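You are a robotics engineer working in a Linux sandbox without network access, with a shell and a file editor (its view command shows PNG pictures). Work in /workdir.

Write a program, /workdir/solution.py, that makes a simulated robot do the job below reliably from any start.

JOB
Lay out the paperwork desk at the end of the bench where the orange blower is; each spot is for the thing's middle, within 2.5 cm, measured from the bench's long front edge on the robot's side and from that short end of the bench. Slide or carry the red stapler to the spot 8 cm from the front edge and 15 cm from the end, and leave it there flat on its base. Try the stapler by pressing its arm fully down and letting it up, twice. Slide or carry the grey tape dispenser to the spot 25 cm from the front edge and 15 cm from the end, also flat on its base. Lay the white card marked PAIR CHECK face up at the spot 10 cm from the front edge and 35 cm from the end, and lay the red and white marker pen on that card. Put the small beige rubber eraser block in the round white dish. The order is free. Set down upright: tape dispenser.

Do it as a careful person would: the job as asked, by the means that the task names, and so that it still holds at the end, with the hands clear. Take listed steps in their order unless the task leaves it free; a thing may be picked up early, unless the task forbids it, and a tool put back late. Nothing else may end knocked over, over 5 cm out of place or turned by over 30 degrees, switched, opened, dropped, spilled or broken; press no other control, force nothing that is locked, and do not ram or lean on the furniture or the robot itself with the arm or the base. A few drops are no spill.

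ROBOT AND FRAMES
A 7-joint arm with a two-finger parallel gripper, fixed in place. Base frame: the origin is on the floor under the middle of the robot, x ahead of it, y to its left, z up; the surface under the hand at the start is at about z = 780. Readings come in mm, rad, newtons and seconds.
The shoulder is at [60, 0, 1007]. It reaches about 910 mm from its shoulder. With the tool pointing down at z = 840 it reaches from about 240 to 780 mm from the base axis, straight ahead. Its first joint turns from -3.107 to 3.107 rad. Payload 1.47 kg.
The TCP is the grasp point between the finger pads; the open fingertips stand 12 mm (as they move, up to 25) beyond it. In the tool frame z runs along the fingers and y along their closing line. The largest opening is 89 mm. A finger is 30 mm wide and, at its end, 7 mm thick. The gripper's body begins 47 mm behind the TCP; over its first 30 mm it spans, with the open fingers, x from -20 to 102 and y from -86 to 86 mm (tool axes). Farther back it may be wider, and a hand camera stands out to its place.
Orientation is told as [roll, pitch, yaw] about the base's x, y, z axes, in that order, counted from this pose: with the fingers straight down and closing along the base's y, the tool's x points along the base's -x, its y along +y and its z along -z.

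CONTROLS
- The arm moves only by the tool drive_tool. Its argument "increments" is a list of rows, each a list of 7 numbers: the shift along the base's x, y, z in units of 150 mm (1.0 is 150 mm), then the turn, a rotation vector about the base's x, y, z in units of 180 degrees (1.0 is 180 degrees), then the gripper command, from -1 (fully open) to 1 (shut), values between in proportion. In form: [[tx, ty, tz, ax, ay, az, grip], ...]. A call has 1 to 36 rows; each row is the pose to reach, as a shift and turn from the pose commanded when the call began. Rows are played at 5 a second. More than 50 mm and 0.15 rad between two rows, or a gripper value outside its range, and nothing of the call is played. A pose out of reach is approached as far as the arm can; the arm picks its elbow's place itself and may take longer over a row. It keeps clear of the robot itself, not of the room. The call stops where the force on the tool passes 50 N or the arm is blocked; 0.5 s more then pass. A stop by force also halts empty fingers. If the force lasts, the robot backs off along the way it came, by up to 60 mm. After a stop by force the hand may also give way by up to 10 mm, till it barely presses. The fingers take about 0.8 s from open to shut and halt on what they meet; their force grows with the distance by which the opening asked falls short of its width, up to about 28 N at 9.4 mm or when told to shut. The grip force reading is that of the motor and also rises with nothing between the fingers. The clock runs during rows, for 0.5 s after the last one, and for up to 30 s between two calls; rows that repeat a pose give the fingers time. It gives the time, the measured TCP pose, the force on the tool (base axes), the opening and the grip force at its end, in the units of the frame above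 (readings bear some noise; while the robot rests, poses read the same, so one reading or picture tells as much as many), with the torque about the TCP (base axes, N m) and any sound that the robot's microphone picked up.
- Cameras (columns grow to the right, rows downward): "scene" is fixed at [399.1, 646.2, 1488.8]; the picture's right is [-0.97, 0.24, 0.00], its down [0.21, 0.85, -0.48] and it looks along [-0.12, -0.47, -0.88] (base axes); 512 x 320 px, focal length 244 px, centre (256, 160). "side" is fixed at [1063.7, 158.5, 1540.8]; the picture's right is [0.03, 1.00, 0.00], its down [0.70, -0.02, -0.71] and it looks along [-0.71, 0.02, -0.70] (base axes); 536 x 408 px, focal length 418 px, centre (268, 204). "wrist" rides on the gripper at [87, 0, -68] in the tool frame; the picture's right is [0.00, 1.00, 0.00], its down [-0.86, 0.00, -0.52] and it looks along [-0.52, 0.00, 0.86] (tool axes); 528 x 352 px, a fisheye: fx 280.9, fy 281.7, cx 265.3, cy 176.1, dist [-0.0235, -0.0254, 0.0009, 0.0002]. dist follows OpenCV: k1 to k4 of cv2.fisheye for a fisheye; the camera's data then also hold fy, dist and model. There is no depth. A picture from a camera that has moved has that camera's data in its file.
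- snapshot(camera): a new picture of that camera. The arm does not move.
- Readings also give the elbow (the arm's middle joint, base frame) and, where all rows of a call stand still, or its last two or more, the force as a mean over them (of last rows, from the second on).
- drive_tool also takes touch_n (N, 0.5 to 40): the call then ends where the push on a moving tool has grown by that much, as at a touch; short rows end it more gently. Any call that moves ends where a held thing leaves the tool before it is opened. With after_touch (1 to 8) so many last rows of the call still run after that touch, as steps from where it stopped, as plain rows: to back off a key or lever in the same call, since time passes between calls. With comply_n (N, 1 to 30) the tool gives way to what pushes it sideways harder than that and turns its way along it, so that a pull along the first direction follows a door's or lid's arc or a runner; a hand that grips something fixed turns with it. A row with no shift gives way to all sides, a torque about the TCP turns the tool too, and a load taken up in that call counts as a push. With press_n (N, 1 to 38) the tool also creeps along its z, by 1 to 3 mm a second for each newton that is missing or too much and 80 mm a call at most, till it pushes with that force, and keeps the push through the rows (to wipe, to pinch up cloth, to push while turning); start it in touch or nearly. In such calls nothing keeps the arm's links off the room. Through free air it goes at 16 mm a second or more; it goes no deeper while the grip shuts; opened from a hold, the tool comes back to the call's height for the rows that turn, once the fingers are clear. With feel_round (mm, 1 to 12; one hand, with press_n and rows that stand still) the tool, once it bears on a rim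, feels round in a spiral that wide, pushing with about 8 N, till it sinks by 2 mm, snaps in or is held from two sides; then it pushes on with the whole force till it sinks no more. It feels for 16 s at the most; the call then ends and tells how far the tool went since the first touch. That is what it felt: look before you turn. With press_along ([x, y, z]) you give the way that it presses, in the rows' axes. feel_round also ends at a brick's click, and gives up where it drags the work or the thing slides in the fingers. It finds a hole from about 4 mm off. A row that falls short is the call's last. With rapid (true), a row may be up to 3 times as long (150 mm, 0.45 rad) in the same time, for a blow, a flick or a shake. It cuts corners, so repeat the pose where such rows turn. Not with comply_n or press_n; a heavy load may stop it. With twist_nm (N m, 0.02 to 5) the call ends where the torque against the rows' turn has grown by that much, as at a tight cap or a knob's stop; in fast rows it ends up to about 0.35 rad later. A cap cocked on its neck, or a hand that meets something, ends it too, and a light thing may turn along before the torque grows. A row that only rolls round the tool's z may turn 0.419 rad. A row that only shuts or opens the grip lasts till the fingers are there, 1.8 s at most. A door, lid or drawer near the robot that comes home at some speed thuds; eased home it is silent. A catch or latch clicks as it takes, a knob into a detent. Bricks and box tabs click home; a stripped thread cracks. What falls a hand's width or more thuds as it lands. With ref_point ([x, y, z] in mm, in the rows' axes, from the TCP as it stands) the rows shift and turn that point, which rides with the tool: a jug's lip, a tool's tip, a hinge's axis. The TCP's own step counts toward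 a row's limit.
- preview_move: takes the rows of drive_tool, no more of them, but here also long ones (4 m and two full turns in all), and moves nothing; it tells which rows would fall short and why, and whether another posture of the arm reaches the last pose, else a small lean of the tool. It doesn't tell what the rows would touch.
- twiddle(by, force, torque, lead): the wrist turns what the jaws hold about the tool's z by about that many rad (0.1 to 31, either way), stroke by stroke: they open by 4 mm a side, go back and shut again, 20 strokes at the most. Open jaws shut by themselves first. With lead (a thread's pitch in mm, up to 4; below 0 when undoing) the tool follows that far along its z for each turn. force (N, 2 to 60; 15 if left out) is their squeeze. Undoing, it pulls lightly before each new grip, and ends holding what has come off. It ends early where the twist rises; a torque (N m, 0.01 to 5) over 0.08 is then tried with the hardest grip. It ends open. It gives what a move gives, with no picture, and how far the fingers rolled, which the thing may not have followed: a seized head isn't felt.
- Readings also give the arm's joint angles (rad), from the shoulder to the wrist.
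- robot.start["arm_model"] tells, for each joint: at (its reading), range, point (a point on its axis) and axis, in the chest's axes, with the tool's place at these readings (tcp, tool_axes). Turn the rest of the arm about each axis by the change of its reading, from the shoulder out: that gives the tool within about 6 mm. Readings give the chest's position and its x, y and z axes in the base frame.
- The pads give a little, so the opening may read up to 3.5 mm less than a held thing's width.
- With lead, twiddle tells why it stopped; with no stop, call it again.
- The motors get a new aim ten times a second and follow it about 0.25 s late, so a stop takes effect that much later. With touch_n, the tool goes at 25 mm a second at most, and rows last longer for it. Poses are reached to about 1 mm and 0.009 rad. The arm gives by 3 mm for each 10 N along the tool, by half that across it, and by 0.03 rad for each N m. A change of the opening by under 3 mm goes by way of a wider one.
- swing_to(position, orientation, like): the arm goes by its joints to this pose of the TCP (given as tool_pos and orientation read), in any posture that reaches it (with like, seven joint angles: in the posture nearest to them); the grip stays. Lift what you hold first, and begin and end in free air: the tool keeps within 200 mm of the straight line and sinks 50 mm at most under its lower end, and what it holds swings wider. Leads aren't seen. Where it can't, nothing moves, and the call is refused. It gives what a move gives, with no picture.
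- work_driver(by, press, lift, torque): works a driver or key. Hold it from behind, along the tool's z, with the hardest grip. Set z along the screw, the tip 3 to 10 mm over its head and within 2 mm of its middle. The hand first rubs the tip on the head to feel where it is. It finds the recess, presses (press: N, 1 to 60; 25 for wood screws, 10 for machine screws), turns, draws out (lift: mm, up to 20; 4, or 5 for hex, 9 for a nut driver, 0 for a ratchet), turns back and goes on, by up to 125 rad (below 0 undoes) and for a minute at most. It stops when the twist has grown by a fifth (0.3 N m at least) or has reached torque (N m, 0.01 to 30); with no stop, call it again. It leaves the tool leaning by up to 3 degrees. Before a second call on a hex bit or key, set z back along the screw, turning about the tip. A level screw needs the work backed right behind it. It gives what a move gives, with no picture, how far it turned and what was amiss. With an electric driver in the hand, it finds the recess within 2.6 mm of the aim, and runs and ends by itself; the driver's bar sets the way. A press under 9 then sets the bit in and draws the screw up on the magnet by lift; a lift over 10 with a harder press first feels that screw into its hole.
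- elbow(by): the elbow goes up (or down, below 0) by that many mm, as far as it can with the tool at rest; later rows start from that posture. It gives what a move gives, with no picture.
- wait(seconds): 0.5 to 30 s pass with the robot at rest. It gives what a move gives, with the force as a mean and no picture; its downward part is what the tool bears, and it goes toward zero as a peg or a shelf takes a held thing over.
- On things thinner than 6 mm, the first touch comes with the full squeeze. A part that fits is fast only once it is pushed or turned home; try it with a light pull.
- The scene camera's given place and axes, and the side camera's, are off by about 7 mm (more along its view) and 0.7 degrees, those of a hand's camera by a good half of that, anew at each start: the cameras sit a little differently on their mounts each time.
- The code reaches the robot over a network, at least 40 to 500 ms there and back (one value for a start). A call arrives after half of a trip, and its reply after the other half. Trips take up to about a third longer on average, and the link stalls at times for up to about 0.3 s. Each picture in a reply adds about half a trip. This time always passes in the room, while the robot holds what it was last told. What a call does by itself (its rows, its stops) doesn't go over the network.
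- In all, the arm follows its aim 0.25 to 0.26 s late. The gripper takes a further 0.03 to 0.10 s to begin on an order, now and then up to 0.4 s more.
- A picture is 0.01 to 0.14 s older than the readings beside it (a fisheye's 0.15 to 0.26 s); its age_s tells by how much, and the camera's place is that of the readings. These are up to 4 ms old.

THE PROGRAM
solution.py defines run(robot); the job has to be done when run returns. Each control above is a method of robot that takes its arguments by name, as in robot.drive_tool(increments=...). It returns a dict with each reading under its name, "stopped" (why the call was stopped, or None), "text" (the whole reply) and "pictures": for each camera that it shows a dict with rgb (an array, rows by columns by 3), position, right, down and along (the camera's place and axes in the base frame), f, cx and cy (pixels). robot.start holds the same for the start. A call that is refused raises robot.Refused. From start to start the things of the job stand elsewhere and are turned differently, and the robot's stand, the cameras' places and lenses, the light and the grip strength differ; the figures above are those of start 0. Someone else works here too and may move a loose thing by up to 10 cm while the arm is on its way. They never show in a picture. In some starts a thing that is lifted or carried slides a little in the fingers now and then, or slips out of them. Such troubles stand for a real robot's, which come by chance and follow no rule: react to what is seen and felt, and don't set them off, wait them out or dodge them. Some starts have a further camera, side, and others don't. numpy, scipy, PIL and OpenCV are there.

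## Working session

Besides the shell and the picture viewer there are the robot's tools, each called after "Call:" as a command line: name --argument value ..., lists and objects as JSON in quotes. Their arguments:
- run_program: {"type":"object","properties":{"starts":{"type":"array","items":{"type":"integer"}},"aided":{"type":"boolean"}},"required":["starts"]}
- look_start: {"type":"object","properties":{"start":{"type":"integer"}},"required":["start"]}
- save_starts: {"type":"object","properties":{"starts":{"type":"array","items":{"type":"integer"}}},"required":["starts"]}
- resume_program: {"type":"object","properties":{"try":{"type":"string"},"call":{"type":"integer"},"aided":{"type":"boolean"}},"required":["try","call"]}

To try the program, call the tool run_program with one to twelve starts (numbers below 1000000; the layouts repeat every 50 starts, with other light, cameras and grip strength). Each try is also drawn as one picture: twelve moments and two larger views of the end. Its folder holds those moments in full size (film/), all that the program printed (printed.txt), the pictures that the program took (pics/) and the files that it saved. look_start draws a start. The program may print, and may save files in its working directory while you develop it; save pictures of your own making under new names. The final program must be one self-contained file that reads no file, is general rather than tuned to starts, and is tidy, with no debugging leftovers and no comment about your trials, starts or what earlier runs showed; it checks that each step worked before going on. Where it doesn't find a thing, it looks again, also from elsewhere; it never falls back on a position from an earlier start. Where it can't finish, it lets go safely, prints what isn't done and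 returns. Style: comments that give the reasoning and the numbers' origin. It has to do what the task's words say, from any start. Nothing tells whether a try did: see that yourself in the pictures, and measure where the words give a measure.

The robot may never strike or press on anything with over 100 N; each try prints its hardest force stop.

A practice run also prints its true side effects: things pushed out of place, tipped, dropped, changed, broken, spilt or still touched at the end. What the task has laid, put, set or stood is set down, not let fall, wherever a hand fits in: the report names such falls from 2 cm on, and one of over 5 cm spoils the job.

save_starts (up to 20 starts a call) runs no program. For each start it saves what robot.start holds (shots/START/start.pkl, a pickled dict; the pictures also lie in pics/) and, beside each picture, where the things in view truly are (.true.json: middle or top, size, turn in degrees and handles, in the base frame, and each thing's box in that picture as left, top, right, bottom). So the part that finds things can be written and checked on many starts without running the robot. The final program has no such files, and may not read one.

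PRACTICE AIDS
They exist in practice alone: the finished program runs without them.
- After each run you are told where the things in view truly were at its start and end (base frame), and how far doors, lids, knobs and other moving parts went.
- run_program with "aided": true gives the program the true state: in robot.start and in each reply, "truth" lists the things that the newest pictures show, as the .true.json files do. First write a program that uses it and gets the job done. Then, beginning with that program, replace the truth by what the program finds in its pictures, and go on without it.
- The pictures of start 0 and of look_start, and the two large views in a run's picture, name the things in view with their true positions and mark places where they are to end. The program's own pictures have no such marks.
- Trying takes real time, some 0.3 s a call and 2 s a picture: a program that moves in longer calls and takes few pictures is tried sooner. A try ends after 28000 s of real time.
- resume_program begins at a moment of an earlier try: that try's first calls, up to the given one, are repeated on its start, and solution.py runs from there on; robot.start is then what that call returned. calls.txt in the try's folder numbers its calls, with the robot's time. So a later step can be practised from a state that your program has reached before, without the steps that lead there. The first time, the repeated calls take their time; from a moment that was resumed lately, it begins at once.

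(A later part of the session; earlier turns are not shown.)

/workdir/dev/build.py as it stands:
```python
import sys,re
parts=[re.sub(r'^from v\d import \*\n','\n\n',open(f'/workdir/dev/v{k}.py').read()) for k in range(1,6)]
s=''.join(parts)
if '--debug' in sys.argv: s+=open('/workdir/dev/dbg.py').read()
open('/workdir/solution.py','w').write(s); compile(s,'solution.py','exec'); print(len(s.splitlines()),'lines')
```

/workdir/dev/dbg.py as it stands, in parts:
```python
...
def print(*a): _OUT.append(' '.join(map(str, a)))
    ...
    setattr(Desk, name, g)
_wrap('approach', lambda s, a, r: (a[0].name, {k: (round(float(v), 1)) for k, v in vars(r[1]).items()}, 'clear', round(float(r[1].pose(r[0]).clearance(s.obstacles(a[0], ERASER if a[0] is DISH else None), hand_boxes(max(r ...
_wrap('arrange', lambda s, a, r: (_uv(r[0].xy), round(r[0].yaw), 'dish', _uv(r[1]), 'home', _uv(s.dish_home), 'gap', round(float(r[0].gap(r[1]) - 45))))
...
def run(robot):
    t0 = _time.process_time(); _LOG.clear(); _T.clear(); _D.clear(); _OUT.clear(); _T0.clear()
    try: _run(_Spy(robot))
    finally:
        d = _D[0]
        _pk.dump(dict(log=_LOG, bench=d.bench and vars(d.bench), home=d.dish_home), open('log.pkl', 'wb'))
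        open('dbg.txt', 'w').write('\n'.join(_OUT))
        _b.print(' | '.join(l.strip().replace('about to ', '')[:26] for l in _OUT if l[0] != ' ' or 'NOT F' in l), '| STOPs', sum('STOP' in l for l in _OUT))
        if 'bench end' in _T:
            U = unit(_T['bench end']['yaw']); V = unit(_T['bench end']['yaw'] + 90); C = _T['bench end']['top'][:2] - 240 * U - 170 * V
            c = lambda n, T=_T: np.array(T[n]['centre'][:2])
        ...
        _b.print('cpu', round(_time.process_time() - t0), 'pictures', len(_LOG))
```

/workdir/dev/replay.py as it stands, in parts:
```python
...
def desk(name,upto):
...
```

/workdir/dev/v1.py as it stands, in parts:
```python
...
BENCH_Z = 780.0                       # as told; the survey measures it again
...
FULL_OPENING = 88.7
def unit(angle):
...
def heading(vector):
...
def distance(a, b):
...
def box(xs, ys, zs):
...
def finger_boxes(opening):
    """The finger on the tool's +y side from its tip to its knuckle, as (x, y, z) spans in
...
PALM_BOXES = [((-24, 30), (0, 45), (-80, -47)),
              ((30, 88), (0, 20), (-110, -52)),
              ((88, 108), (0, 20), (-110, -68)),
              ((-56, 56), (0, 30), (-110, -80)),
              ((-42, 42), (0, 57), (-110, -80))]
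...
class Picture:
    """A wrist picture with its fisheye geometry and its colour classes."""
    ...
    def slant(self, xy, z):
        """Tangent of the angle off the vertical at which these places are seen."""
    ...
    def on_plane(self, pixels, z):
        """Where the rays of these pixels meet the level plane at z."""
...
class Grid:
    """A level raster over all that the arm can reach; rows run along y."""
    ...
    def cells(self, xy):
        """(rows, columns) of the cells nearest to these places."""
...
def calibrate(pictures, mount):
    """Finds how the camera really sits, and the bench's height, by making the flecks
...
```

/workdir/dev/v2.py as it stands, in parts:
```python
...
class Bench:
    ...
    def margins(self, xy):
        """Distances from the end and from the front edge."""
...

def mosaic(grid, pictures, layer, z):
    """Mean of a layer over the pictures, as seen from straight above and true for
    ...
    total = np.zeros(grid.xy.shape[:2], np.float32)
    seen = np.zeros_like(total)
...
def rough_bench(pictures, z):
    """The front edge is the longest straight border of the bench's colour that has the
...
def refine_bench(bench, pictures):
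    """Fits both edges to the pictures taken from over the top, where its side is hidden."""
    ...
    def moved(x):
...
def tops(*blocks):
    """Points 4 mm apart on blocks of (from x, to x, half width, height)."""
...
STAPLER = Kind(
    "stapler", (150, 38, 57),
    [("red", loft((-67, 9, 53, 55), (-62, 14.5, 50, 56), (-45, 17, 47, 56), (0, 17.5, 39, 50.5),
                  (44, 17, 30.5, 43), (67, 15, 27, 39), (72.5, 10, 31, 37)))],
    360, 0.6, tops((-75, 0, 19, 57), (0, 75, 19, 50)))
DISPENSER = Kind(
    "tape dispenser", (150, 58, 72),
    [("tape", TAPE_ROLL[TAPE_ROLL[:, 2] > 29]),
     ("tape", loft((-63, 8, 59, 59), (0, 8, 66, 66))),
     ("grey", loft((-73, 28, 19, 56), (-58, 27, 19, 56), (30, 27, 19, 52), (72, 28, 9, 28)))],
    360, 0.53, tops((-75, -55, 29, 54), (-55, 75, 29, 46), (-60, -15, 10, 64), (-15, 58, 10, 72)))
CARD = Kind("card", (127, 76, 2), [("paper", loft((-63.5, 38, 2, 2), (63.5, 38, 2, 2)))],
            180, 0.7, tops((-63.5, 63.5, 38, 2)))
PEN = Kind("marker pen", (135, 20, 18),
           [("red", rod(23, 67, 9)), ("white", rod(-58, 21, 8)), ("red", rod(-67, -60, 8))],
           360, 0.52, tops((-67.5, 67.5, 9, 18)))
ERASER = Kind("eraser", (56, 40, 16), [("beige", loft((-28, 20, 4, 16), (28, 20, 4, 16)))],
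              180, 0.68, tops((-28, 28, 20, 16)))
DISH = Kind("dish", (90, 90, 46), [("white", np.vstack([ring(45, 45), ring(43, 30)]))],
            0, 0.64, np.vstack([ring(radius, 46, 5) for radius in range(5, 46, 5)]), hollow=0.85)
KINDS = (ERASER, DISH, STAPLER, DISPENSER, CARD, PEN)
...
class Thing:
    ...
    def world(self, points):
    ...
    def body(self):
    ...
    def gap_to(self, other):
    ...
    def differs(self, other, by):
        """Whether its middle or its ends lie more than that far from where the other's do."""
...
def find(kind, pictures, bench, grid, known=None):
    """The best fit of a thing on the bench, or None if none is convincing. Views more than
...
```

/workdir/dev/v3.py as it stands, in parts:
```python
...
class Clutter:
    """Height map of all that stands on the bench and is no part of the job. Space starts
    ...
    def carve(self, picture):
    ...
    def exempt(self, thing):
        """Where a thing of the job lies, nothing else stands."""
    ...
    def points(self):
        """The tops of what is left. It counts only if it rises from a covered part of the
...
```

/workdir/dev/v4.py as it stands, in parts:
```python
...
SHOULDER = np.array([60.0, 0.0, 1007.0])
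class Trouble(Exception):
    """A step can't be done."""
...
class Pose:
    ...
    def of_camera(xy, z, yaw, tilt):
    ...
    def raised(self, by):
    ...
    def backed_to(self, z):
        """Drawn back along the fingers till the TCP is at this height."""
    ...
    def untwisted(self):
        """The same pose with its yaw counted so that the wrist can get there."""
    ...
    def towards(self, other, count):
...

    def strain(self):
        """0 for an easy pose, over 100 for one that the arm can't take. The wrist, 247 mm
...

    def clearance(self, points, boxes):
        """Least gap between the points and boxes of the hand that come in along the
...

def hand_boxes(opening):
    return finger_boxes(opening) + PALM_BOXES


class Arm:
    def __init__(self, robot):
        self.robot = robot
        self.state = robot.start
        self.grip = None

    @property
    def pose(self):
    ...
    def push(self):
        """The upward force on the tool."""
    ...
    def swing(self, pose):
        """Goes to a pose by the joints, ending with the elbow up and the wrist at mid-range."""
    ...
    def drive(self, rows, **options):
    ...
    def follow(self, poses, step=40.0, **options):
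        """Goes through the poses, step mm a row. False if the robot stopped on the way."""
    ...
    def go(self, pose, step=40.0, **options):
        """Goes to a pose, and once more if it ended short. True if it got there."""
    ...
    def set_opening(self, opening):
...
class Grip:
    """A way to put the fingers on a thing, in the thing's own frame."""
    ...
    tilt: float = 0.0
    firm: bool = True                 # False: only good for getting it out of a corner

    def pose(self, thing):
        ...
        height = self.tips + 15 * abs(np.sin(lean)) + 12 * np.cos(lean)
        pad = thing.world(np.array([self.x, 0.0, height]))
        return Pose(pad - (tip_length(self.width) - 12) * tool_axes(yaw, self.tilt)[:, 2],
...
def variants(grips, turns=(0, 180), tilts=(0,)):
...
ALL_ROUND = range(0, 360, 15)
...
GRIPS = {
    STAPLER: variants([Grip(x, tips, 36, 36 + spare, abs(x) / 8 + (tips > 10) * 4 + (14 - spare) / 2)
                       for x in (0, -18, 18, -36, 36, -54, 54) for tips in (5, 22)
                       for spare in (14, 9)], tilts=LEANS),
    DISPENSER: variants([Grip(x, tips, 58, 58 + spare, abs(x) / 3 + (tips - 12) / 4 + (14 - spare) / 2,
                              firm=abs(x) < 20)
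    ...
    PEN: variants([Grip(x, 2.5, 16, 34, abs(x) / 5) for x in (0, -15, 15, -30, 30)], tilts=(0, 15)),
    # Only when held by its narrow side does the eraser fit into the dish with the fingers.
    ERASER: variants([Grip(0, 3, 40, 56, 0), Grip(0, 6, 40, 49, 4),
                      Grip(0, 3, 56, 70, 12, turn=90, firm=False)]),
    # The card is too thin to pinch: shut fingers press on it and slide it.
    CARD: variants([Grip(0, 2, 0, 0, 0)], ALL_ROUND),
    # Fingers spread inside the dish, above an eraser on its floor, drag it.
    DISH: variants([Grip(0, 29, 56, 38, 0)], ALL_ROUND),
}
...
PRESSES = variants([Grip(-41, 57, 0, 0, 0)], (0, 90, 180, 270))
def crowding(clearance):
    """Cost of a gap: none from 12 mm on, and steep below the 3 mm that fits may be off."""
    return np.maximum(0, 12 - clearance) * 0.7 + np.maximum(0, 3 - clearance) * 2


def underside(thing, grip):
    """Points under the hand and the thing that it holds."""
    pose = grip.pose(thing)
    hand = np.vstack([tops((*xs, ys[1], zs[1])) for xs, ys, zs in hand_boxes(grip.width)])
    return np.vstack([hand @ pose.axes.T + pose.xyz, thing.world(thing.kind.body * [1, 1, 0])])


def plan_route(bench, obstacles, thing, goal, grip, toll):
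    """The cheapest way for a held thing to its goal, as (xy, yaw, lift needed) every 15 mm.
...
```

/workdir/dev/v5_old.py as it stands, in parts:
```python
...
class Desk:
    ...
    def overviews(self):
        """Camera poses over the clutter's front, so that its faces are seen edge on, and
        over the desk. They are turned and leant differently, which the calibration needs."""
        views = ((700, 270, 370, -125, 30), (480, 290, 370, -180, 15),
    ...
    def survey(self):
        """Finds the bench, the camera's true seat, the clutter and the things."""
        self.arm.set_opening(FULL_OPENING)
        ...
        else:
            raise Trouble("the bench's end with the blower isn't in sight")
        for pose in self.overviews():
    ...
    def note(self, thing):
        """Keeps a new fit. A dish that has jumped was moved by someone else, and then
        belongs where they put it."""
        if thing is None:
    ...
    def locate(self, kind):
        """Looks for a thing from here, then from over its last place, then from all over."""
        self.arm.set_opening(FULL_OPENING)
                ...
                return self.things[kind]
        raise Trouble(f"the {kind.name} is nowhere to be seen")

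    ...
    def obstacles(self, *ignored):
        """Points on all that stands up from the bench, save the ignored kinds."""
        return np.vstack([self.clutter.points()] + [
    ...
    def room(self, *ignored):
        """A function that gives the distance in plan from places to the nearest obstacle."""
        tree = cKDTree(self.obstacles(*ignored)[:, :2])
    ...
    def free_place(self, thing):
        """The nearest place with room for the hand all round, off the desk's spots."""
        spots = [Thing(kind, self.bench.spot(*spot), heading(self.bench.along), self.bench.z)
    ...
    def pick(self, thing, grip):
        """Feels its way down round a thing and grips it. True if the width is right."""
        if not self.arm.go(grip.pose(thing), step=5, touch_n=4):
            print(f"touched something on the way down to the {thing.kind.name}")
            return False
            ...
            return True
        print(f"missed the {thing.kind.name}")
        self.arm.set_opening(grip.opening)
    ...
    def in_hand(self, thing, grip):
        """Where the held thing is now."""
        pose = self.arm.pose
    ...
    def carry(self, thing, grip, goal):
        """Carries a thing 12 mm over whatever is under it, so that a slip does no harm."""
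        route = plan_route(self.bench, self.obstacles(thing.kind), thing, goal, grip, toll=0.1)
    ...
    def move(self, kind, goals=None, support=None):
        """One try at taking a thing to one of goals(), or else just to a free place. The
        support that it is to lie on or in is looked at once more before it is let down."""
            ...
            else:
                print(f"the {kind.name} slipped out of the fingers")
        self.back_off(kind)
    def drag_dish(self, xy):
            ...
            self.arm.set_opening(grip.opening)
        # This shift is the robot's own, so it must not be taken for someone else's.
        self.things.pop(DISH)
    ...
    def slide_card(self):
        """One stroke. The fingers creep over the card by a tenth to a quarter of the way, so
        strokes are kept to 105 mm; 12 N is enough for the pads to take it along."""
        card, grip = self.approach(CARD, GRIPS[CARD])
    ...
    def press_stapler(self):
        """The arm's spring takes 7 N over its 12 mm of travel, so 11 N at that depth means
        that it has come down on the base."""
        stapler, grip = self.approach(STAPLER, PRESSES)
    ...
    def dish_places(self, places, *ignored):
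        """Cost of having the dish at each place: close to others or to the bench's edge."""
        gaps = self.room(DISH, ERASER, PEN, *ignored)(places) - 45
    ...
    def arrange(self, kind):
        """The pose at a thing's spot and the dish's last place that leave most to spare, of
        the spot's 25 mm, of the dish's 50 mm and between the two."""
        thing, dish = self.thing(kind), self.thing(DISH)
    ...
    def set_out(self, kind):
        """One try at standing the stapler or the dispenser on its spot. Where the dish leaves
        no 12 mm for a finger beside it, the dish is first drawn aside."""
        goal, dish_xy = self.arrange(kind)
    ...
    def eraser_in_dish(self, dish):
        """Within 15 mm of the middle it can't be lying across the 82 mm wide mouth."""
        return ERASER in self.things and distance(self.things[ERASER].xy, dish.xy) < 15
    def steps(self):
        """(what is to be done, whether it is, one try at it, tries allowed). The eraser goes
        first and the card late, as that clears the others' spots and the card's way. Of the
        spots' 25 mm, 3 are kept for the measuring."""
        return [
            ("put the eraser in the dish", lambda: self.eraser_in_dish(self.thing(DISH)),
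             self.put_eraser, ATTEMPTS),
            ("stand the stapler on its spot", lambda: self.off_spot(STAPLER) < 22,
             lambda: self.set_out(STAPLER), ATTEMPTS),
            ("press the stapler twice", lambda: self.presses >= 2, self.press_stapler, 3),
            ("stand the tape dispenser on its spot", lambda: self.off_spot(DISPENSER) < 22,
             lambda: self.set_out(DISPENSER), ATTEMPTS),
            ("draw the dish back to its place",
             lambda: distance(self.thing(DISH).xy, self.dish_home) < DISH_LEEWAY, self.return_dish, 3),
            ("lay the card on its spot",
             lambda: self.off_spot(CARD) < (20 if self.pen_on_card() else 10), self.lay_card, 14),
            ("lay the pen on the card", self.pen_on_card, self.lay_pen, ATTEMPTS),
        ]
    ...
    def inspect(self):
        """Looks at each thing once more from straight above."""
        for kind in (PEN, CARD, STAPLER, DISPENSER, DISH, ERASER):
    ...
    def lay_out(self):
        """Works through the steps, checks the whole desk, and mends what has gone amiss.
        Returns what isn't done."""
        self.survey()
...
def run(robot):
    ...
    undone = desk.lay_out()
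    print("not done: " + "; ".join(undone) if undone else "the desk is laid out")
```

```bash
cd /workdir/dev; python - <<'E'
s=open('v4.py').read()
a=s.index('    def strain(self):'); b=s.index('    def clearance(')
s=s[:a]+'''    def stretch(self):
        """Distance of the wrist, 247 mm behind the TCP, from the shoulder; 712 at most."""
        return distance(self.xyz - 247 * self.axes[:, 2], SHOULDER)

    def within_reach(self):
        """Drawn in towards the robot, at the same height, if the arm can't stretch so far."""
        return replace(self, xyz=self.xyz - np.append(
            1.15 * max(0, self.stretch() - 695) * unit(heading(self.xyz)), 0))

    def strain(self):
        """0 for an easy pose, over 200 for one that the arm can't take. The last joint
        ends at 175 degrees, and the twist is up to 20 off its reading."""
        stretch, twist = self.stretch(), abs(self.twist())
        return (max(0, stretch - 675) / 4 + 200 * (stretch > 702)
                + max(0, twist - 105) / 6 + 400 * (twist > 155))

'''+s[b:]
s=s.replace('''def hand_boxes(opening):
    return finger_boxes(opening) + PALM_BOXES
''','''def hand_boxes(opening):
    return finger_boxes(opening) + PALM_BOXES


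def hand_points(opening):
    """Points all over the side of the hand that faces the work, in the tool frame."""
    return np.vstack([tops((*xs, ys[1], zs[1])) for xs, ys, zs in hand_boxes(opening)])


ANY_HAND = np.vstack([hand_points(FULL_OPENING), hand_points(20)])[::3]
''')
s=s.replace('''    firm: bool = True                 # False: only good for getting it out of a corner
''','''    y: float = 0.0                    # across it
    firm: bool = True                 # False: only good for getting it out of a corner
''')
s=s.replace("pad = thing.world(np.array([self.x, 0.0, height]))","pad = thing.world(np.array([self.x, self.y, height]))")
a=s.index('    # Only when held by its narrow side'); b=s.index('    # The card is too thin')
s=s[:a]+'''    # Only when held upright by its narrow side does the eraser fit into the dish with the fingers.
    ERASER: (variants([Grip(0, 3, 40, 56, 0), Grip(0, 6, 40, 49, 4)], tilts=(0, 12, -12))
             + variants([Grip(x, 3, 40, 50, 12 + abs(x) / 8, firm=False) for x in (0, -16, 16)]
                        + [Grip(0, 3, 56, 66, 14 + abs(y) / 6, turn=90, y=y, firm=False)
                           for y in (0, -12, 12)], tilts=(0, 12, 24, 36, 48, -12, -20))),
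'''+s[b:]
s=s.replace("DISH: variants([Grip(0, 29, 56, 38, 0)], ALL_ROUND),","DISH: variants([Grip(0, 29, 52, 30, 0)], ALL_ROUND, (0, 8)),")
s=s.replace('''    return np.maximum(0, 12 - clearance) * 0.7 + np.maximum(0, 3 - clearance) * 2
''','''    return np.maximum(0, 12 - clearance) * 0.7 + np.maximum(0, 3 - clearance) * 5
''')
s=s.replace('''    hand = np.vstack([tops((*xs, ys[1], zs[1])) for xs, ys, zs in hand_boxes(grip.width)])
    return np.vstack([hand @ pose.axes.T + pose.xyz, thing.world(thing.kind.body * [1, 1, 0])])
''','''    return np.vstack([hand_points(grip.width) @ pose.axes.T + pose.xyz,
                      thing.world(thing.kind.body * [1, 1, 0])])
''')
open('v4.py','w').write(s)
E
cat > v5.py <<'E'
from v4 import *
# ----------------------------------------------------------------------- job

# The spots asked for, as distances from the bench's end and from its front edge.
SPOTS = {STAPLER: (150, 80), DISPENSER: (150, 250), CARD: (350, 100)}
SPOT_LEEWAY = 22.0                    # of the 25 mm allowed, 3 are kept for the measuring
DISH_LEEWAY = 47.0                    # likewise of the 50 mm that it may end out of place
DISH_RADIUS = DISH.size[0] / 2
DISH_FLOOR = 8.0
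WEIGHTS = {STAPLER: 2.1, DISPENSER: 6.1}      # N, as the wrist feels them; the rest is light
TOUCH = 2.5                           # N; the force readings scatter by under 1


def around(xy, radii, step=15):
    return np.array([xy + radius * unit(angle) for radius in radii
                     for angle in (range(0, 360, step) if radius else [0])])


def finger_room(goal, dish_xy):
    """Gap between a dish at these places and a thing, with the fingers beside its middle
    as they let go: 30 mm wide, and standing out by 4 mm of opening and 14.3 of their own."""
    fingers = replace(goal, kind=replace(goal.kind, size=(30, goal.kind.size[1] + 2 * 18.3, 0)))
    return np.minimum(goal.gap(dish_xy) - 3, fingers.gap(dish_xy)) - DISH_RADIUS


class Desk:
    def __init__(self, robot):
        self.robot = robot
        self.arm = Arm(robot)
        self.mount = np.zeros(6)
        self.bench = self.clutter = self.dish_home = None
        self.things = {}
        self.touches = []             # poses on the way to which the hand met something
        self.aims = {}                # where the stapler and the dispenser were last to go
        self.presses = 0

    # -- looking

    def snapshot(self):
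        return self.robot.snapshot(camera="wrist")["pictures"]["wrist"]

    def overviews(self):
        """Camera poses over the clutter's front, so that its faces are seen edge on, and
        over the desk. They are turned and leant differently, which the calibration needs."""
        views = ((700, 270, 370, -125, 30), (480, 290, 370, -180, 15),
                 (170, 360, 420, -90, 30), (120, 120, 350, 0, 10))
        return [Pose.of_camera(self.bench.spot(u, v), self.bench.z + height,
                               heading(self.bench.along) + turn, tilt).untwisted().within_reach()
                for u, v, height, turn, tilt in views]

    def survey(self):
        """Finds the bench, the camera's true seat, the clutter and the things."""
        def pictures():
            return [Picture(shot, FULL_OPENING, self.mount) for shot in shots]

        self.arm.set_opening(FULL_OPENING)
        shots = []
        for bearing in (65, 30, -5, -40, 100):        # the last two only if need be
            pose = Pose.of_camera(480 * unit(bearing), BENCH_Z + 400, bearing - 180, 30)
            if not shots:
                self.arm.swing(pose)
            self.arm.follow([pose])
            shots.append(self.snapshot())
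            self.bench = len(shots) >= 3 and rough_bench(pictures(), BENCH_Z)
            if self.bench:
                break
        else:
            raise Trouble("the bench's end with the blower isn't in sight")
        for pose in self.overviews():
            self.arm.follow([pose])
            shots.append(self.snapshot())
        z = calibrate(pictures(), self.mount)
        views = pictures()
        self.bench = refine_bench(rough_bench(views, z) or self.bench, views)
        self.clutter = Clutter(self.bench, views)
        for kind in KINDS:
            self.note(find(kind, views, self.bench, Grid(3.0)))

    def note(self, thing):
        """Keeps a new fit. A dish that has jumped was moved by someone else, and then
        belongs where they put it."""
        if thing is None:
            return
        if thing.kind is DISH:
            if self.dish_home is None:
                self.dish_home = thing.xy
            elif DISH in self.things and thing.differs(self.things[DISH], 15):
                self.dish_home = self.dish_home + thing.xy - self.things[DISH].xy
        self.things[thing.kind] = thing
        self.clutter.exempt(thing)

    def look(self, wanted, held=None):
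        """Takes a picture, seeks one thing in it and checks whether others in plain view
        have moved. True if the wanted one was found."""
        corners = None
        if held:
            length, width, height = held.kind.size
            corners = held.world(box(*[(-s / 2 - 4, s / 2 + 4) for s in (length, width)], (0, height)))
        picture = Picture(self.snapshot(), self.arm.opening, self.mount, corners)
        self.clutter.carve(picture)
        z, found = self.bench.z, False
        for kind in KINDS:
            known = self.things.get(kind)
            if kind is wanted:
                middle, reach = picture.on_plane(picture.centre, z)[0], picture.origin[2] - z + 60
            elif known and picture.slant(known.xy, z) < 0.7 and not (held and held.kind is kind):
                middle, reach = known.xy, 180
            else:
                continue
            fit = find(kind, [picture], self.bench, Grid(3.0, middle - reach, middle + reach), known)
            if fit and kind is ERASER and DISPENSER in self.things:
                if self.things[DISPENSER].gap(fit.xy) < 10:
                    continue          # that is the tape, which has nearly its colour
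            if kind is wanted:
                found = fit is not None
                self.note(fit)
            elif fit and fit.score > kind.sure + 0.08 and fit.differs(known, 10):
                self.note(fit)
        return found

    def view_of(self, xy, turn=0):
        """The pose from which the camera looks straight down on a place."""
        return Pose.of_camera(xy, self.bench.z + 300, heading(xy) - 180 + turn, 30)

    def locate(self, kind):
        """Looks for a thing from here, then from over its last place, then from all over."""
        self.arm.set_opening(FULL_OPENING)
        if self.look(kind):
            return self.things[kind]
        last = self.things.get(kind)
        for pose in [self.view_of(last.xy, turn) for turn in (45, -45) if last] + self.overviews():
            self.travel(pose)
            if self.look(kind):
                return self.things[kind]
        raise Trouble(f"the {kind.name} is nowhere to be seen")

    def thing(self, kind):
        return self.things.get(kind) or self.locate(kind)

    # -- keeping clear

    def obstacles(self, *ignored):
        """Points on all that stands up from the bench, save the ignored kinds."""
        return np.vstack([self.clutter.points()] + [
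            thing.body() for kind, thing in self.things.items() if kind not in (CARD, *ignored)])

    def room(self, *ignored):
        """A function that gives the distance in plan from places to the nearest obstacle."""
        tree = cKDTree(self.obstacles(*ignored)[:, :2])
        return lambda xy: tree.query(xy)[0]

    def headroom(self):
        """A function that gives how far a pose must go up for the hand to keep 25 mm from
        everything, and to be no lower than 160 mm, which is good for a look."""
        grid = Grid(5.0)
        heights = ndimage.maximum_filter(grid.heights(self.obstacles()), size=11) + 25

        def missing(pose):
            hand = ANY_HAND @ pose.axes.T + pose.xyz
            return max(0, self.bench.z + 160 - pose.xyz[2],
                       np.max(heights[grid.cells(hand[:, :2])] - hand[:, 2]))
        return missing

    def hover(self, pose, missing=None):
        """The pose drawn back along the fingers till the hand is clear."""
        missing = missing or self.headroom()
        while missing(pose) > 0.5:
            pose = pose.backed_to(pose.xyz[2] + min(missing(pose), 15))
        return pose

    def rise(self):
        """A lost hold stops the first try, so there is a second."""
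        for _ in range(2):
            hover = self.hover(self.arm.pose)
            if hover.xyz[2] < self.arm.pose.xyz[2] + 9 or self.arm.follow([hover], step=25):
                break

    def travel(self, pose):
        """Takes the empty hand to a pose, over everything that is on the way."""
        self.rise()
        start, missing = self.arm.pose, self.headroom()
        path = start.towards(pose, int(max(distance(start.xyz, pose.xyz) / 25,
                                           abs(start.yaw - pose.yaw) / 9.5)) + 1)
        lifts = ndimage.maximum_filter1d([missing(p) for p in path], 3)
        path = [p.raised(lift).within_reach() for p, lift in zip(path, lifts)]
        if not self.arm.follow(path + [pose.raised(missing(pose)).within_reach()]):
            if self.arm.state["stopped"]:
                raise Trouble("something is in the arm's way")

    def hand_gap(self, pose, opening, obstacles):
        near = obstacles[distance(obstacles[:, :2], pose.xyz[:2]) < 200]
        if pose.tilt:                 # a leaning hand can meet an obstacle's side as well
            near = np.vstack([near - np.outer(near[:, 2] - self.bench.z, [0, 0, share])
                              for share in (0, 0.2, 0.4, 0.6)])
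        return pose.clearance(near, hand_boxes(opening))

    def choose_goal(self, thing, grip, goals, obstacles):
        """Of goals that are as good for the job, the one that suits a grip best, and its cost."""
        options = []
        for goal in goals:
            pose = grip.pose(goal).untwisted()
            goal = replace(goal, yaw=pose.yaw - grip.turn)
            options.append((pose.raised(60).strain() + abs(goal.yaw - thing.yaw) / 40, goal))
        return cheapest(options, lambda goal: crowding(
            self.hand_gap(grip.pose(goal), grip.width + 8, obstacles) + 4))

    def choose_grip(self, thing, grips, goals):
        """The grip that is easiest for the arm and keeps the hand clearest, both here and at
        the goal. At the worst the thing is set down and gripped anew, which counts as 15."""
        obstacles = self.obstacles(thing.kind, *[ERASER] * (thing.kind is DISH))
        at_goal = self.obstacles(thing.kind, *[DISH] * (thing.kind is ERASER))
        missing, options = self.headroom(), []
        for grip in grips:
            pose = grip.pose(thing).untwisted()
            cost = (grip.cost + pose.strain() + abs(pose.yaw - self.arm.pose.yaw) / 120
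                    + 3 * max(0, 3 - pose.clearance(thing.body(), PALM_BOXES))
                    + 25 * sum(distance(pose.xyz, bad.xyz) < 12 for bad in self.touches))
            options.append((cost, replace(grip, turn=pose.yaw - thing.yaw)))

        def gap(grip):
            return self.hand_gap(grip.pose(thing), max(grip.opening, grip.width), obstacles)

        def further(grip):
            pose = grip.pose(thing)
            cost = crowding(gap(grip)) + max(0, self.hover(pose, missing).strain() - pose.strain())
            if goals and grip.firm:
                return cost + self.choose_goal(thing, grip, goals(), at_goal)[0]
            return cost + 15 * bool(goals)

        grip = cheapest(options, further)[1]
        return grip, gap(grip)

    def free_place(self, thing):
        """The nearest place with room for the hand all round, off the desk's spots."""
        spots = [Thing(kind, self.spot(kind), heading(self.bench.along), self.bench.z)
                 for kind in SPOTS if kind is not thing.kind]
        taken = spots + [card for card in [self.things.get(CARD)] if card]
        tree = cKDTree(np.vstack([self.obstacles(thing.kind)] + [t.body() for t in taken])[:, :2])
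        places = around(thing.xy, range(0, 301, 15), 10)
        tip = unit(thing.yaw) * thing.kind.size[0] / 2
        short = np.maximum(0, 85 - self.room(thing.kind)(places))
        for part in (places - tip, places, places + tip):
            short += np.maximum(0, thing.kind.size[1] / 2 + 15 - tree.query(part)[0]) * 3
            short += np.maximum(0, 45 - self.bench.margins(part).min(axis=1)) * 3
        far = np.maximum(0, distance(places, SHOULDER[:2]) - 650)
        best = places[np.argmin(8 * short + 3 * far + distance(places, thing.xy))]
        return replace(thing, xy=best, z=self.bench.z)

    # -- handling

    def approach(self, kind, grips, goals=None):
        """Brings the fingertips to 15 mm over a thing, and returns it with the grip to use.
        Someone may move it meanwhile, so it is seen afresh from above and from there."""
        thing, doubted = self.thing(kind), False
        for _ in range(6):
            grip, _ = self.choose_grip(thing, grips, goals)
            self.travel(self.hover(grip.pose(thing)))
            thing = self.locate(kind)
            grip, gap = self.choose_grip(thing, grips, goals)
            pose = grip.pose(thing)
            hover, now = self.hover(pose), self.arm.pose
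            if distance(hover.xyz, now.xyz) > 60 or abs(hover.yaw - now.yaw) > 45:
                self.travel(hover)
                if self.locate(kind).differs(thing, 8):
                    thing = self.things[kind]
                    continue
                thing = self.things[kind]
                pose = grip.pose(thing)
            if gap < -4:              # more than the maps and shapes are drawn too large
                raise Trouble(f"there is no room for the hand at the {kind.name}")
            self.arm.set_opening(grip.opening)
            self.travel(self.hover(pose))
            above = pose.backed_to(pose.xyz[2] + kind.size[2] + 15 - grip.tips)
            if not self.arm.go(above, step=5, touch_n=TOUCH):
                self.touches.append(pose)
                thing = self.back_off(kind)
                continue
            seen = self.look(kind)
            if not self.things[kind].differs(thing, 7) and (seen or doubted):
                self.things[kind] = thing
                return thing, grip
            thing, doubted = self.things[kind], not seen
        raise Trouble(f"the hand doesn't get at the {kind.name}")

    def back_off(self, kind):
        self.rise()
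        return self.locate(kind)

    def pick(self, thing, grip):
        """Feels its way down round a thing and grips it. True if the width is right."""
        if not self.arm.go(grip.pose(thing), step=3, touch_n=TOUCH):
            print(f"touched something on the way down to the {thing.kind.name}")
            self.touches.append(grip.pose(thing))
            return False
        self.arm.set_opening(0)
        if self.holds(grip):
            return True
        print(f"missed the {thing.kind.name}")
        self.arm.set_opening(grip.opening)
        return False

    def holds(self, grip):
        return abs(self.arm.opening - grip.width) < 6

    def in_hand(self, thing, grip):
        """Where the held thing is now."""
        pose = self.arm.pose
        thing = replace(thing, yaw=pose.yaw - grip.turn)
        shift = pose.xyz - grip.pose(thing).xyz
        return replace(thing, xy=thing.xy + shift[:2], z=thing.z + shift[2])

    def carry(self, thing, grip, goal):
        """Carries a thing 12 mm over whatever is under it, so that a slip does no harm."""
        route = plan_route(self.bench, self.obstacles(thing.kind), thing, goal, grip, toll=0.1)
        poses = [grip.pose(replace(thing, xy=xy, yaw=yaw, z=self.bench.z + lift + 12))
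                 for xy, yaw, lift in route]
        return self.arm.follow(poses, step=20) and self.arm.go(poses[-1], step=20)

    def lower(self, grip, goal):
        """Lowers the held thing till its weight is taken, or 5 mm past the goal's level.
        True if it got within 9 mm of that level."""
        pose = grip.pose(goal)
        self.arm.follow([pose.raised(-5)], step=1.5, touch_n=WEIGHTS.get(goal.kind, 0) + 2)
        return self.arm.pose.xyz[2] < pose.xyz[2] + 9

    def deliver(self, thing, grip, goals, support):
        """Sets the held thing down at one of goals(). The support that it is to lie on or in
        is looked at once more before that. True if it has come down there."""
        obstacles = self.obstacles(thing.kind, support)
        goal = self.choose_goal(thing, grip, goals(), obstacles)[1]
        if not self.carry(thing, grip, goal):
            return False
        if support:
            held, before = self.in_hand(thing, grip), self.things[support]
            self.look(support, held)
            if self.things[support].differs(before, 7):
                goal = self.choose_goal(held, grip, goals(), obstacles)[1]
                if not self.carry(held, grip, goal):
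                    return False
            else:                     # the earlier view of it was the better one
                self.things[support] = before
        return self.lower(grip, goal)

    def move(self, kind, goals=None, support=None):
        """One try at taking a thing to one of goals(), or else just to a free place."""
        thing, grip = self.approach(kind, GRIPS[kind], goals)
        if self.pick(thing, grip):
            if not (goals and grip.firm and self.deliver(thing, grip, goals, support)):
                if self.holds(grip):
                    held = self.in_hand(thing, grip)
                    self.carry(held, grip, self.free_place(held))
                if self.holds(grip):
                    self.lower(grip, replace(self.in_hand(thing, grip), z=self.bench.z))
            self.things[kind] = replace(self.in_hand(thing, grip), z=self.bench.z)
            if self.holds(grip):      # the dish has no room for more than 5 mm
                self.arm.set_opening(grip.width + (5 if support is DISH else 8))
            else:
                print(f"the {kind.name} slipped out of the fingers")
        self.back_off(kind)

    def drag_dish(self, xy):
        dish, grip = self.approach(DISH, GRIPS[DISH])
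        # An eraser that leans inside may stop the fingers early; 8 mm under the rim will do.
        self.arm.go(grip.pose(dish), step=3, touch_n=TOUCH)
        short = self.arm.pose.xyz[2] - grip.pose(dish).xyz[2]
        if short < DISH.size[2] - 8 - grip.tips:
            self.arm.set_opening(grip.width)
            self.arm.go(grip.pose(replace(dish, xy=xy)).raised(short), step=4, touch_n=12)
            self.arm.set_opening(grip.opening)
        # This shift is the robot's own, so it must not be taken for someone else's.
        self.things[DISH] = replace(dish, xy=self.in_hand(dish, grip).xy)
        if self.eraser_in(dish):
            eraser = self.things[ERASER]
            self.things[ERASER] = replace(eraser, xy=eraser.xy + self.things[DISH].xy - dish.xy)
        self.back_off(DISH)

    def slide_card(self):
        """One stroke. The fingers creep over the card by a tenth to a quarter of the way, so
        strokes are kept to 105 mm; 12 N is enough for the pads to take it along."""
        card, grip = self.approach(CARD, GRIPS[CARD])
        goal = replace(card, xy=self.spot(CARD) + 0.1 * (self.spot(CARD) - card.xy).clip(-80, 80))
        route = plan_route(self.bench, self.obstacles(), card, goal, grip, toll=3)[:8]
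        pose = grip.pose(card)
        self.arm.follow([pose.raised(-4)], step=2, touch_n=3)
        level = self.arm.pose.xyz[2] - pose.xyz[2]
        if level < 6:
            self.arm.drive([[0.0] * 6] * 4, press_n=12)
            self.arm.follow([grip.pose(replace(card, xy=xy)).raised(level) for xy, _, _ in route[1:]],
                            step=10, press_n=12)
            self.things[CARD] = replace(card, xy=self.arm.pose.xyz[:2])
        self.back_off(CARD)

    def press_stapler(self):
        """The arm's spring takes 7 N over its 12 mm of travel, so 11 N at that depth means
        that it has come down on the base."""
        stapler, grip = self.approach(STAPLER, PRESSES)
        top = grip.pose(stapler)
        while self.presses < 2:
            free = self.arm.push()
            self.arm.follow([top.raised(3)], step=4)
            self.arm.follow([top.raised(-13)], step=2)
            for _ in range(9):
                if self.arm.push() - free > 11:
                    break
                self.arm.drive([[0, 0, -1.5 / 150, 0, 0, 0]] * 3)
            depth = top.xyz[2] - self.arm.pose.xyz[2]
            pressed = self.arm.push() - free > 11 and 9 < depth < 19
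            self.arm.follow([top.raised(10)], step=4)
            if not pressed:
                break
            self.presses += 1
        self.back_off(STAPLER)

    def let_go(self):
        """After trouble: sets down whatever is held, and takes the hand clear."""
        if self.arm.grip == 1 and self.arm.opening > 8:
            pose = self.arm.pose
            self.arm.follow([pose.raised(self.bench.z + 25 - pose.xyz[2])], step=2, touch_n=8)
            self.arm.set_opening(self.arm.opening + 8)
        if self.clutter:
            self.rise()

    # -- laying out

    def spot(self, kind):
        return self.bench.spot(*SPOTS[kind])

    def dish_places(self, places, *ignored):
        """Cost of having the dish at each place: close to others or to the bench's edge."""
        gaps = self.room(DISH, ERASER, PEN, *ignored)(places) - DISH_RADIUS
        margin = min(50, self.bench.margins(self.dish_home).min())
        return crowding(gaps + 4) + 3 * np.maximum(0, margin - self.bench.margins(places).min(axis=1))

    def arrange(self, kind):
        """The pose at a thing's spot and the dish's last place that leave most to spare, of
        the spot's 25 mm, of the dish's 50 mm and between the two."""
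        thing, dish = self.thing(kind), self.thing(DISH)
        places = np.vstack([dish.xy, around(self.dish_home, (12, 22, 30, 36, 41, 45))])
        away = distance(places, self.dish_home)
        dish_cost = (self.dish_places(places, kind) + away / 10 + np.maximum(0, away - 38)
                     + 100 * (away > DISH_LEEWAY) + 5 * (distance(places, dish.xy) > 0))
        room = self.room(kind, DISH, ERASER, PEN)
        rim = kind.body[np.abs(kind.body[:, 1]) == kind.size[1] / 2]
        options = []
        for xy, turn in product(around(self.spot(kind), (0, 7, 13, 17, 20), 20), range(-80, 91, 10)):
            goal = replace(thing, xy=xy, yaw=heading(self.bench.along) + turn, z=self.bench.z)
            costs = (dish_cost + np.clip(6 - finger_room(goal, places), 0, 8)
                     + 3 * np.maximum(0, 3 + DISH_RADIUS - goal.gap(places)))
            off = distance(xy, self.spot(kind))
            cost = (costs.min() + off / 4 + max(0, off - 14) + abs(turn) / 25
                    + crowding(room(goal.world(rim)[:, :2]).min() - 8))
            options.append((cost, goal, places[np.argmin(costs)]))
        return min(options, key=lambda option: option[0])[1:]

    def make_room(self, *places):
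        """Takes away what lies in these places and isn't yet where it belongs. True if
        there was something; the caller then plans anew."""
        for kind in (PEN, ERASER, STAPLER, DISPENSER, CARD):
            thing = self.thing(kind)
            if kind is places[0].kind or min(place.gap_to(thing) for place in places) > 5:
                continue
            if kind is ERASER and self.eraser_in(self.thing(DISH)) or kind in SPOTS and self.on_spot(kind):
                continue
            self.slide_card() if kind is CARD else self.move(kind)
            return True
        return False

    def set_out(self, kind):
        """One try at standing the stapler or the dispenser on its spot. Where the dish leaves
        no room for the fingers, it is first drawn aside."""
        goal, dish_xy = self.arrange(kind)
        dish = self.things[DISH]
        if finger_room(goal, dish.xy) < 2:
            places = around(dish_xy, range(0, 41, 4))
            aside = places[np.argmin(self.dish_places(places, kind) + distance(places, dish_xy) / 4
                                     + 2 * np.maximum(0, 6 - finger_room(goal, places)))]
            if self.make_room(replace(dish, xy=aside)):
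                return
            self.drag_dish(aside)
            if finger_room(goal, self.things[DISH].xy) < 0:
                return
        if not self.make_room(goal):
            self.aims[kind] = goal.xy
            self.move(kind, lambda: [goal, replace(goal, yaw=goal.yaw + 180)])

    def return_dish(self):
        places = around(self.dish_home, (0, 12, 22, 30, 34, 38, 41, 43, 45), 5)
        gaps = np.min([self.thing(kind).gap(places) for kind in (STAPLER, DISPENSER)], axis=0)
        self.drag_dish(places[np.argmin(self.dish_places(places, STAPLER, DISPENSER)
                                        + distance(places, self.dish_home) / 2
                                        + 2 * np.maximum(0, 3 + DISH_RADIUS - gaps))])

    def lay_card(self):
        card = self.thing(CARD)
        if not self.make_room(replace(card, xy=self.spot(CARD))):
            self.move(PEN) if card.gap_to(self.thing(PEN)) < 0 else self.slide_card()

    def lay_pen(self):
        def goals():
            card = self.things[CARD]
            return [Thing(PEN, card.xy, card.yaw + turn, card.z + CARD.size[2]) for turn in (0, 180)]

        if not self.on_spot(CARD):
            raise Trouble("the pen has to wait for the card")
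        self.move(PEN, goals, CARD)

    def put_eraser(self):
        # The fingers fill the dish's narrower bottom, so they stop 6 mm over its floor.
        self.thing(DISH)
        self.move(ERASER, lambda: [Thing(ERASER, self.things[DISH].xy, yaw, self.bench.z + DISH_FLOOR + 6)
                                   for yaw in ALL_ROUND], DISH)

    # -- checking

    def on_spot(self, kind):
        """Within 15 mm, or as near as the neighbours allow."""
        xy = self.thing(kind).xy
        allowed = distance(self.aims.get(kind, self.spot(kind)), self.spot(kind)) + 5
        return distance(xy, self.spot(kind)) < np.clip(allowed, 15, SPOT_LEEWAY)

    def eraser_in(self, dish):
        """Within 15 mm of the middle it can't be lying across the 82 mm wide mouth."""
        return ERASER in self.things and distance(self.things[ERASER].xy, dish.xy) < 15

    def pen_on_card(self):
        return self.thing(CARD).gap(self.thing(PEN).xy) < -18

    def steps(self):
        """(what is to be done, whether it is, one try at it, tries allowed). The eraser goes
        first and the card late, as that clears the others' spots and the card's way. The
        dispenser goes before the stapler, as it can be gripped from above when they are close."""
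        return [
            ("put the eraser in the dish", lambda: self.eraser_in(self.thing(DISH)), self.put_eraser, 5),
            ("stand the tape dispenser on its spot", lambda: self.on_spot(DISPENSER),
             lambda: self.set_out(DISPENSER), 6),
            ("stand the stapler on its spot", lambda: self.on_spot(STAPLER),
             lambda: self.set_out(STAPLER), 6),
            ("press the stapler twice", lambda: self.presses >= 2, self.press_stapler, 3),
            ("draw the dish back to its place",
             lambda: distance(self.thing(DISH).xy, self.dish_home) < DISH_LEEWAY, self.return_dish, 3),
            ("lay the card on its spot", lambda: self.on_spot(CARD), self.lay_card, 12),
            ("lay the pen on the card", self.pen_on_card, self.lay_pen, 5),
        ]

    def inspect(self):
        """Looks at each thing once more from straight above."""
        for kind in (PEN, CARD, STAPLER, DISPENSER, DISH, ERASER):
            pose = self.view_of(self.thing(kind).xy)
            if distance(pose.xyz, self.arm.pose.xyz) > 40:
                self.travel(pose)
            self.locate(kind)

    def attempt(self, action):
        """Trouble with one step doesn't keep the others from being tried."""
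        try:
            action()
        except (Trouble, self.robot.Refused) as trouble:
            print(trouble)
            self.let_go()
            return False
        return True

    def lay_out(self):
        """Works through the steps, checks the whole desk, and mends what has gone amiss.
        Returns what isn't done."""
        def work(name, done, one_try, tries):
            for _ in range(tries):
                if done():
                    break
                print("about to", name)
                one_try()
            if done():
                undone.remove(name)

        undone = [name for name, *_ in self.steps()]
        if not self.attempt(self.survey):
            return undone
        for _ in range(3):
            undone = [name for name, *_ in self.steps()]
            for step in self.steps():
                self.attempt(lambda: work(*step))
            if self.attempt(self.inspect):
                undone = [name for name, done, *_ in self.steps() if not done()]
                if not undone:
                    break
        return undone


def run(robot):
    undone = Desk(robot).lay_out()
    print("not done: " + "; ".join(undone) if undone else "the desk is laid out")
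E
python - <<'E'
s=open('/workdir/dev/v4.py').read()
s=s.replace('''def underside(thing, grip):''','''def cheapest(options, further):
    """The least (cost, option) once further(option), which is slow and never below 0, is added."""
    best = (np.inf, None)
    for cost, option in sorted(options, key=lambda pair: pair[0]):
        if cost < best[0]:
            best = min(best, (cost + further(option), option), key=lambda pair: pair[0])
    return best


def underside(thing, grip):''')
open('/workdir/dev/v4.py','w').write(s)
E
cat > t11.py <<'E'
from replay import *
import time
d=desk('010_start20',7); B=d.bench; e=d.things[ERASER]
print(B.margins(e.xy),e.yaw, B.margins(d.things[DISH].xy))
goals=lambda:[Thing(ERASER,d.things[DISH].xy,y,B.z+14) for y in ALL_ROUND]
for u,v in ((165,358),(150,345),(200,350)):
  for yaw in range(0,180,20):
    t=replace(e,xy=B.spot(u,v),yaw=yaw-45); d.things[ERASER]=t; t0=time.time()
    g,gap=d.choose_grip(t,GRIPS[ERASER],goals); p=g.pose(t); h=d.hover(p)
    print(u,v,yaw,'x',g.x,'y',g.y,'w',g.width,'tilt',g.tilt,'firm',g.firm,'gap %.1f twist %.0f hover %.0f stretch %.0f  %.1fs'%(gap,p.twist(),h.xyz[2]-B.z,h.stretch(),time.time()-t0))
E
python t11.py
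```

```text
[166.9372861  358.53182076] 145.55279303513146 [111.34899359 230.56476178]
165 358 0 x 0 y -12 w 56 tilt 36 firm False gap 4.3 twist -3 hover 160 stretch 436  0.3s
165 358 20 x 0 y 0 w 56 tilt 48 firm False gap 4.0 twist 17 hover 160 stretch 364  0.3s
165 358 40 x 0 y 12 w 56 tilt 48 firm False gap 3.7 twist 37 hover 160 stretch 447  0.3s
165 358 60 x -16 y 0.0 w 40 tilt -12 firm False gap 2.8 twist 146 hover 180 stretch 622  0.3s
165 358 80 x -16 y 0.0 w 40 tilt 36 firm False gap 4.6 twist -13 hover 160 stretch 446  0.3s
165 358 100 x -16 y 0.0 w 40 tilt 36 firm False gap 6.7 twist 7 hover 160 stretch 430  0.3s
165 358 120 x -16 y 0.0 w 40 tilt 36 firm False gap 3.2 twist 28 hover 160 stretch 461  0.3s
165 358 140 x 0 y 0.0 w 40 tilt 48 firm False gap 5.1 twist 48 hover 160 stretch 493  0.3s
165 358 160 x 0 y 12 w 56 tilt 36 firm False gap 0.9 twist -24 hover 160 stretch 474  0.3s
150 345 0 x 0 y -12 w 56 tilt 36 firm False gap 8.0 twist -4 hover 160 stretch 426  0.3s
150 345 20 x 0 y 0 w 56 tilt 36 firm False gap 2.1 twist 16 hover 160 stretch 442  0.3s
150 345 40 x -16 y 0.0 w 40 tilt 24 firm False gap 4.1 twist -56 hover 160 stretch 606  0.3s
150 345 60 x 0 y 0.0 w 40 tilt -12 firm True gap 2.2 twist 146 hover 180 stretch 625  0.2s
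150 345 80 x -16 y 0.0 w 40 tilt 36 firm False gap 8.8 twist -15 hover 160 stretch 439  0.3s
150 345 100 x 0 y 0.0 w 40 tilt 36 firm False gap 3.3 twist 6 hover 160 stretch 434  0.3s
150 345 120 x 0 y 0.0 w 40 tilt -12 firm True gap 2.8 twist -154 hover 215 stretch 618  0.2s
150 345 140 x -16 y 0.0 w 40 tilt 36 firm False gap 3.1 twist 47 hover 160 stretch 513  0.4s
150 345 160 x 0 y 12 w 56 tilt 36 firm False gap 8.7 twist -25 hover 160 stretch 468  0.3s
200 350 0 x 0 y -12 w 56 tilt 36 firm False gap 10.8 twist -0 hover 160 stretch 423  0.4s
200 350 20 x 0 y -12 w 56 tilt 36 firm False gap 6.2 twist 20 hover 160 stretch 438  0.3s
200 350 40 x -16 y 0.0 w 40 tilt 36 firm False gap 6.2 twist -52 hover 160 stretch 562  0.3s
200 350 60 x -16 y 0.0 w 40 tilt 36 firm False gap 8.9 twist -31 hover 160 stretch 483  0.3s
200 350 80 x -16 y 0.0 w 40 tilt 36 firm False gap 12.6 twist -10 hover 160 stretch 430  0.3s
200 350 100 x -16 y 0.0 w 40 tilt 36 firm False gap 9.4 twist 10 hover 160 stretch 421  0.3s
200 350 120 x 0 y 0.0 w 40 tilt -12 firm True gap 1.2 twist -150 hover 160 stretch 612  0.3s
200 350 140 x 0 y 0.0 w 40 tilt -12 firm True gap -0.6 twist -130 hover 165 stretch 630  0.3s
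200 350 160 x 0 y 12 w 56 tilt 36 firm False gap 8.1 twist -21 hover 160 stretch 455  0.3s
```

```bash
cd /workdir/dev; python - <<'E'
s=open('v4.py').read()
s=s.replace("Grip(x, 3, 40, 50, 12 + abs(x) / 8, firm=False)","Grip(x, 3, 40, 50, 2 + abs(x) / 8, firm=False)").replace("Grip(0, 3, 56, 66, 14 + abs(y) / 6,","Grip(0, 3, 56, 66, 3 + abs(y) / 6,")
open('v4.py','w').write(s)
s=open('v5.py').read()
s=s.replace('''        """The grip that is easiest for the arm and keeps the hand clearest, both here and at
        the goal. At the worst the thing is set down and gripped anew, which counts as 15."""''','''        """The grip that is easiest for the arm and keeps the hand clearest, both here and at
        the goal, and its gap here. Having to set the thing down and grip it anew counts as 15."""''')
s=s.replace('''            if goals and grip.firm:
                return cost + self.choose_goal(thing, grip, goals(), at_goal)[0]
            return cost + 15 * bool(goals)
''','''            if goals:
                last = grip if grip.firm else grips[0]
                cost += self.choose_goal(thing, last, goals(), at_goal)[0] + 15 * (not grip.firm)
            return cost
''')
open('v5.py','w').write(s)
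s=open('dbg.py').read()
s=s.replace("{k: (round(float(v), 1)) for k, v in vars(r[1]).items()}","' '.join(f'{k}={float(v):.0f}' for k, v in vars(r[1]).items())")
open('dbg.py','w').write(s)
E
python build.py --debug
```

```text
1582 lines
```

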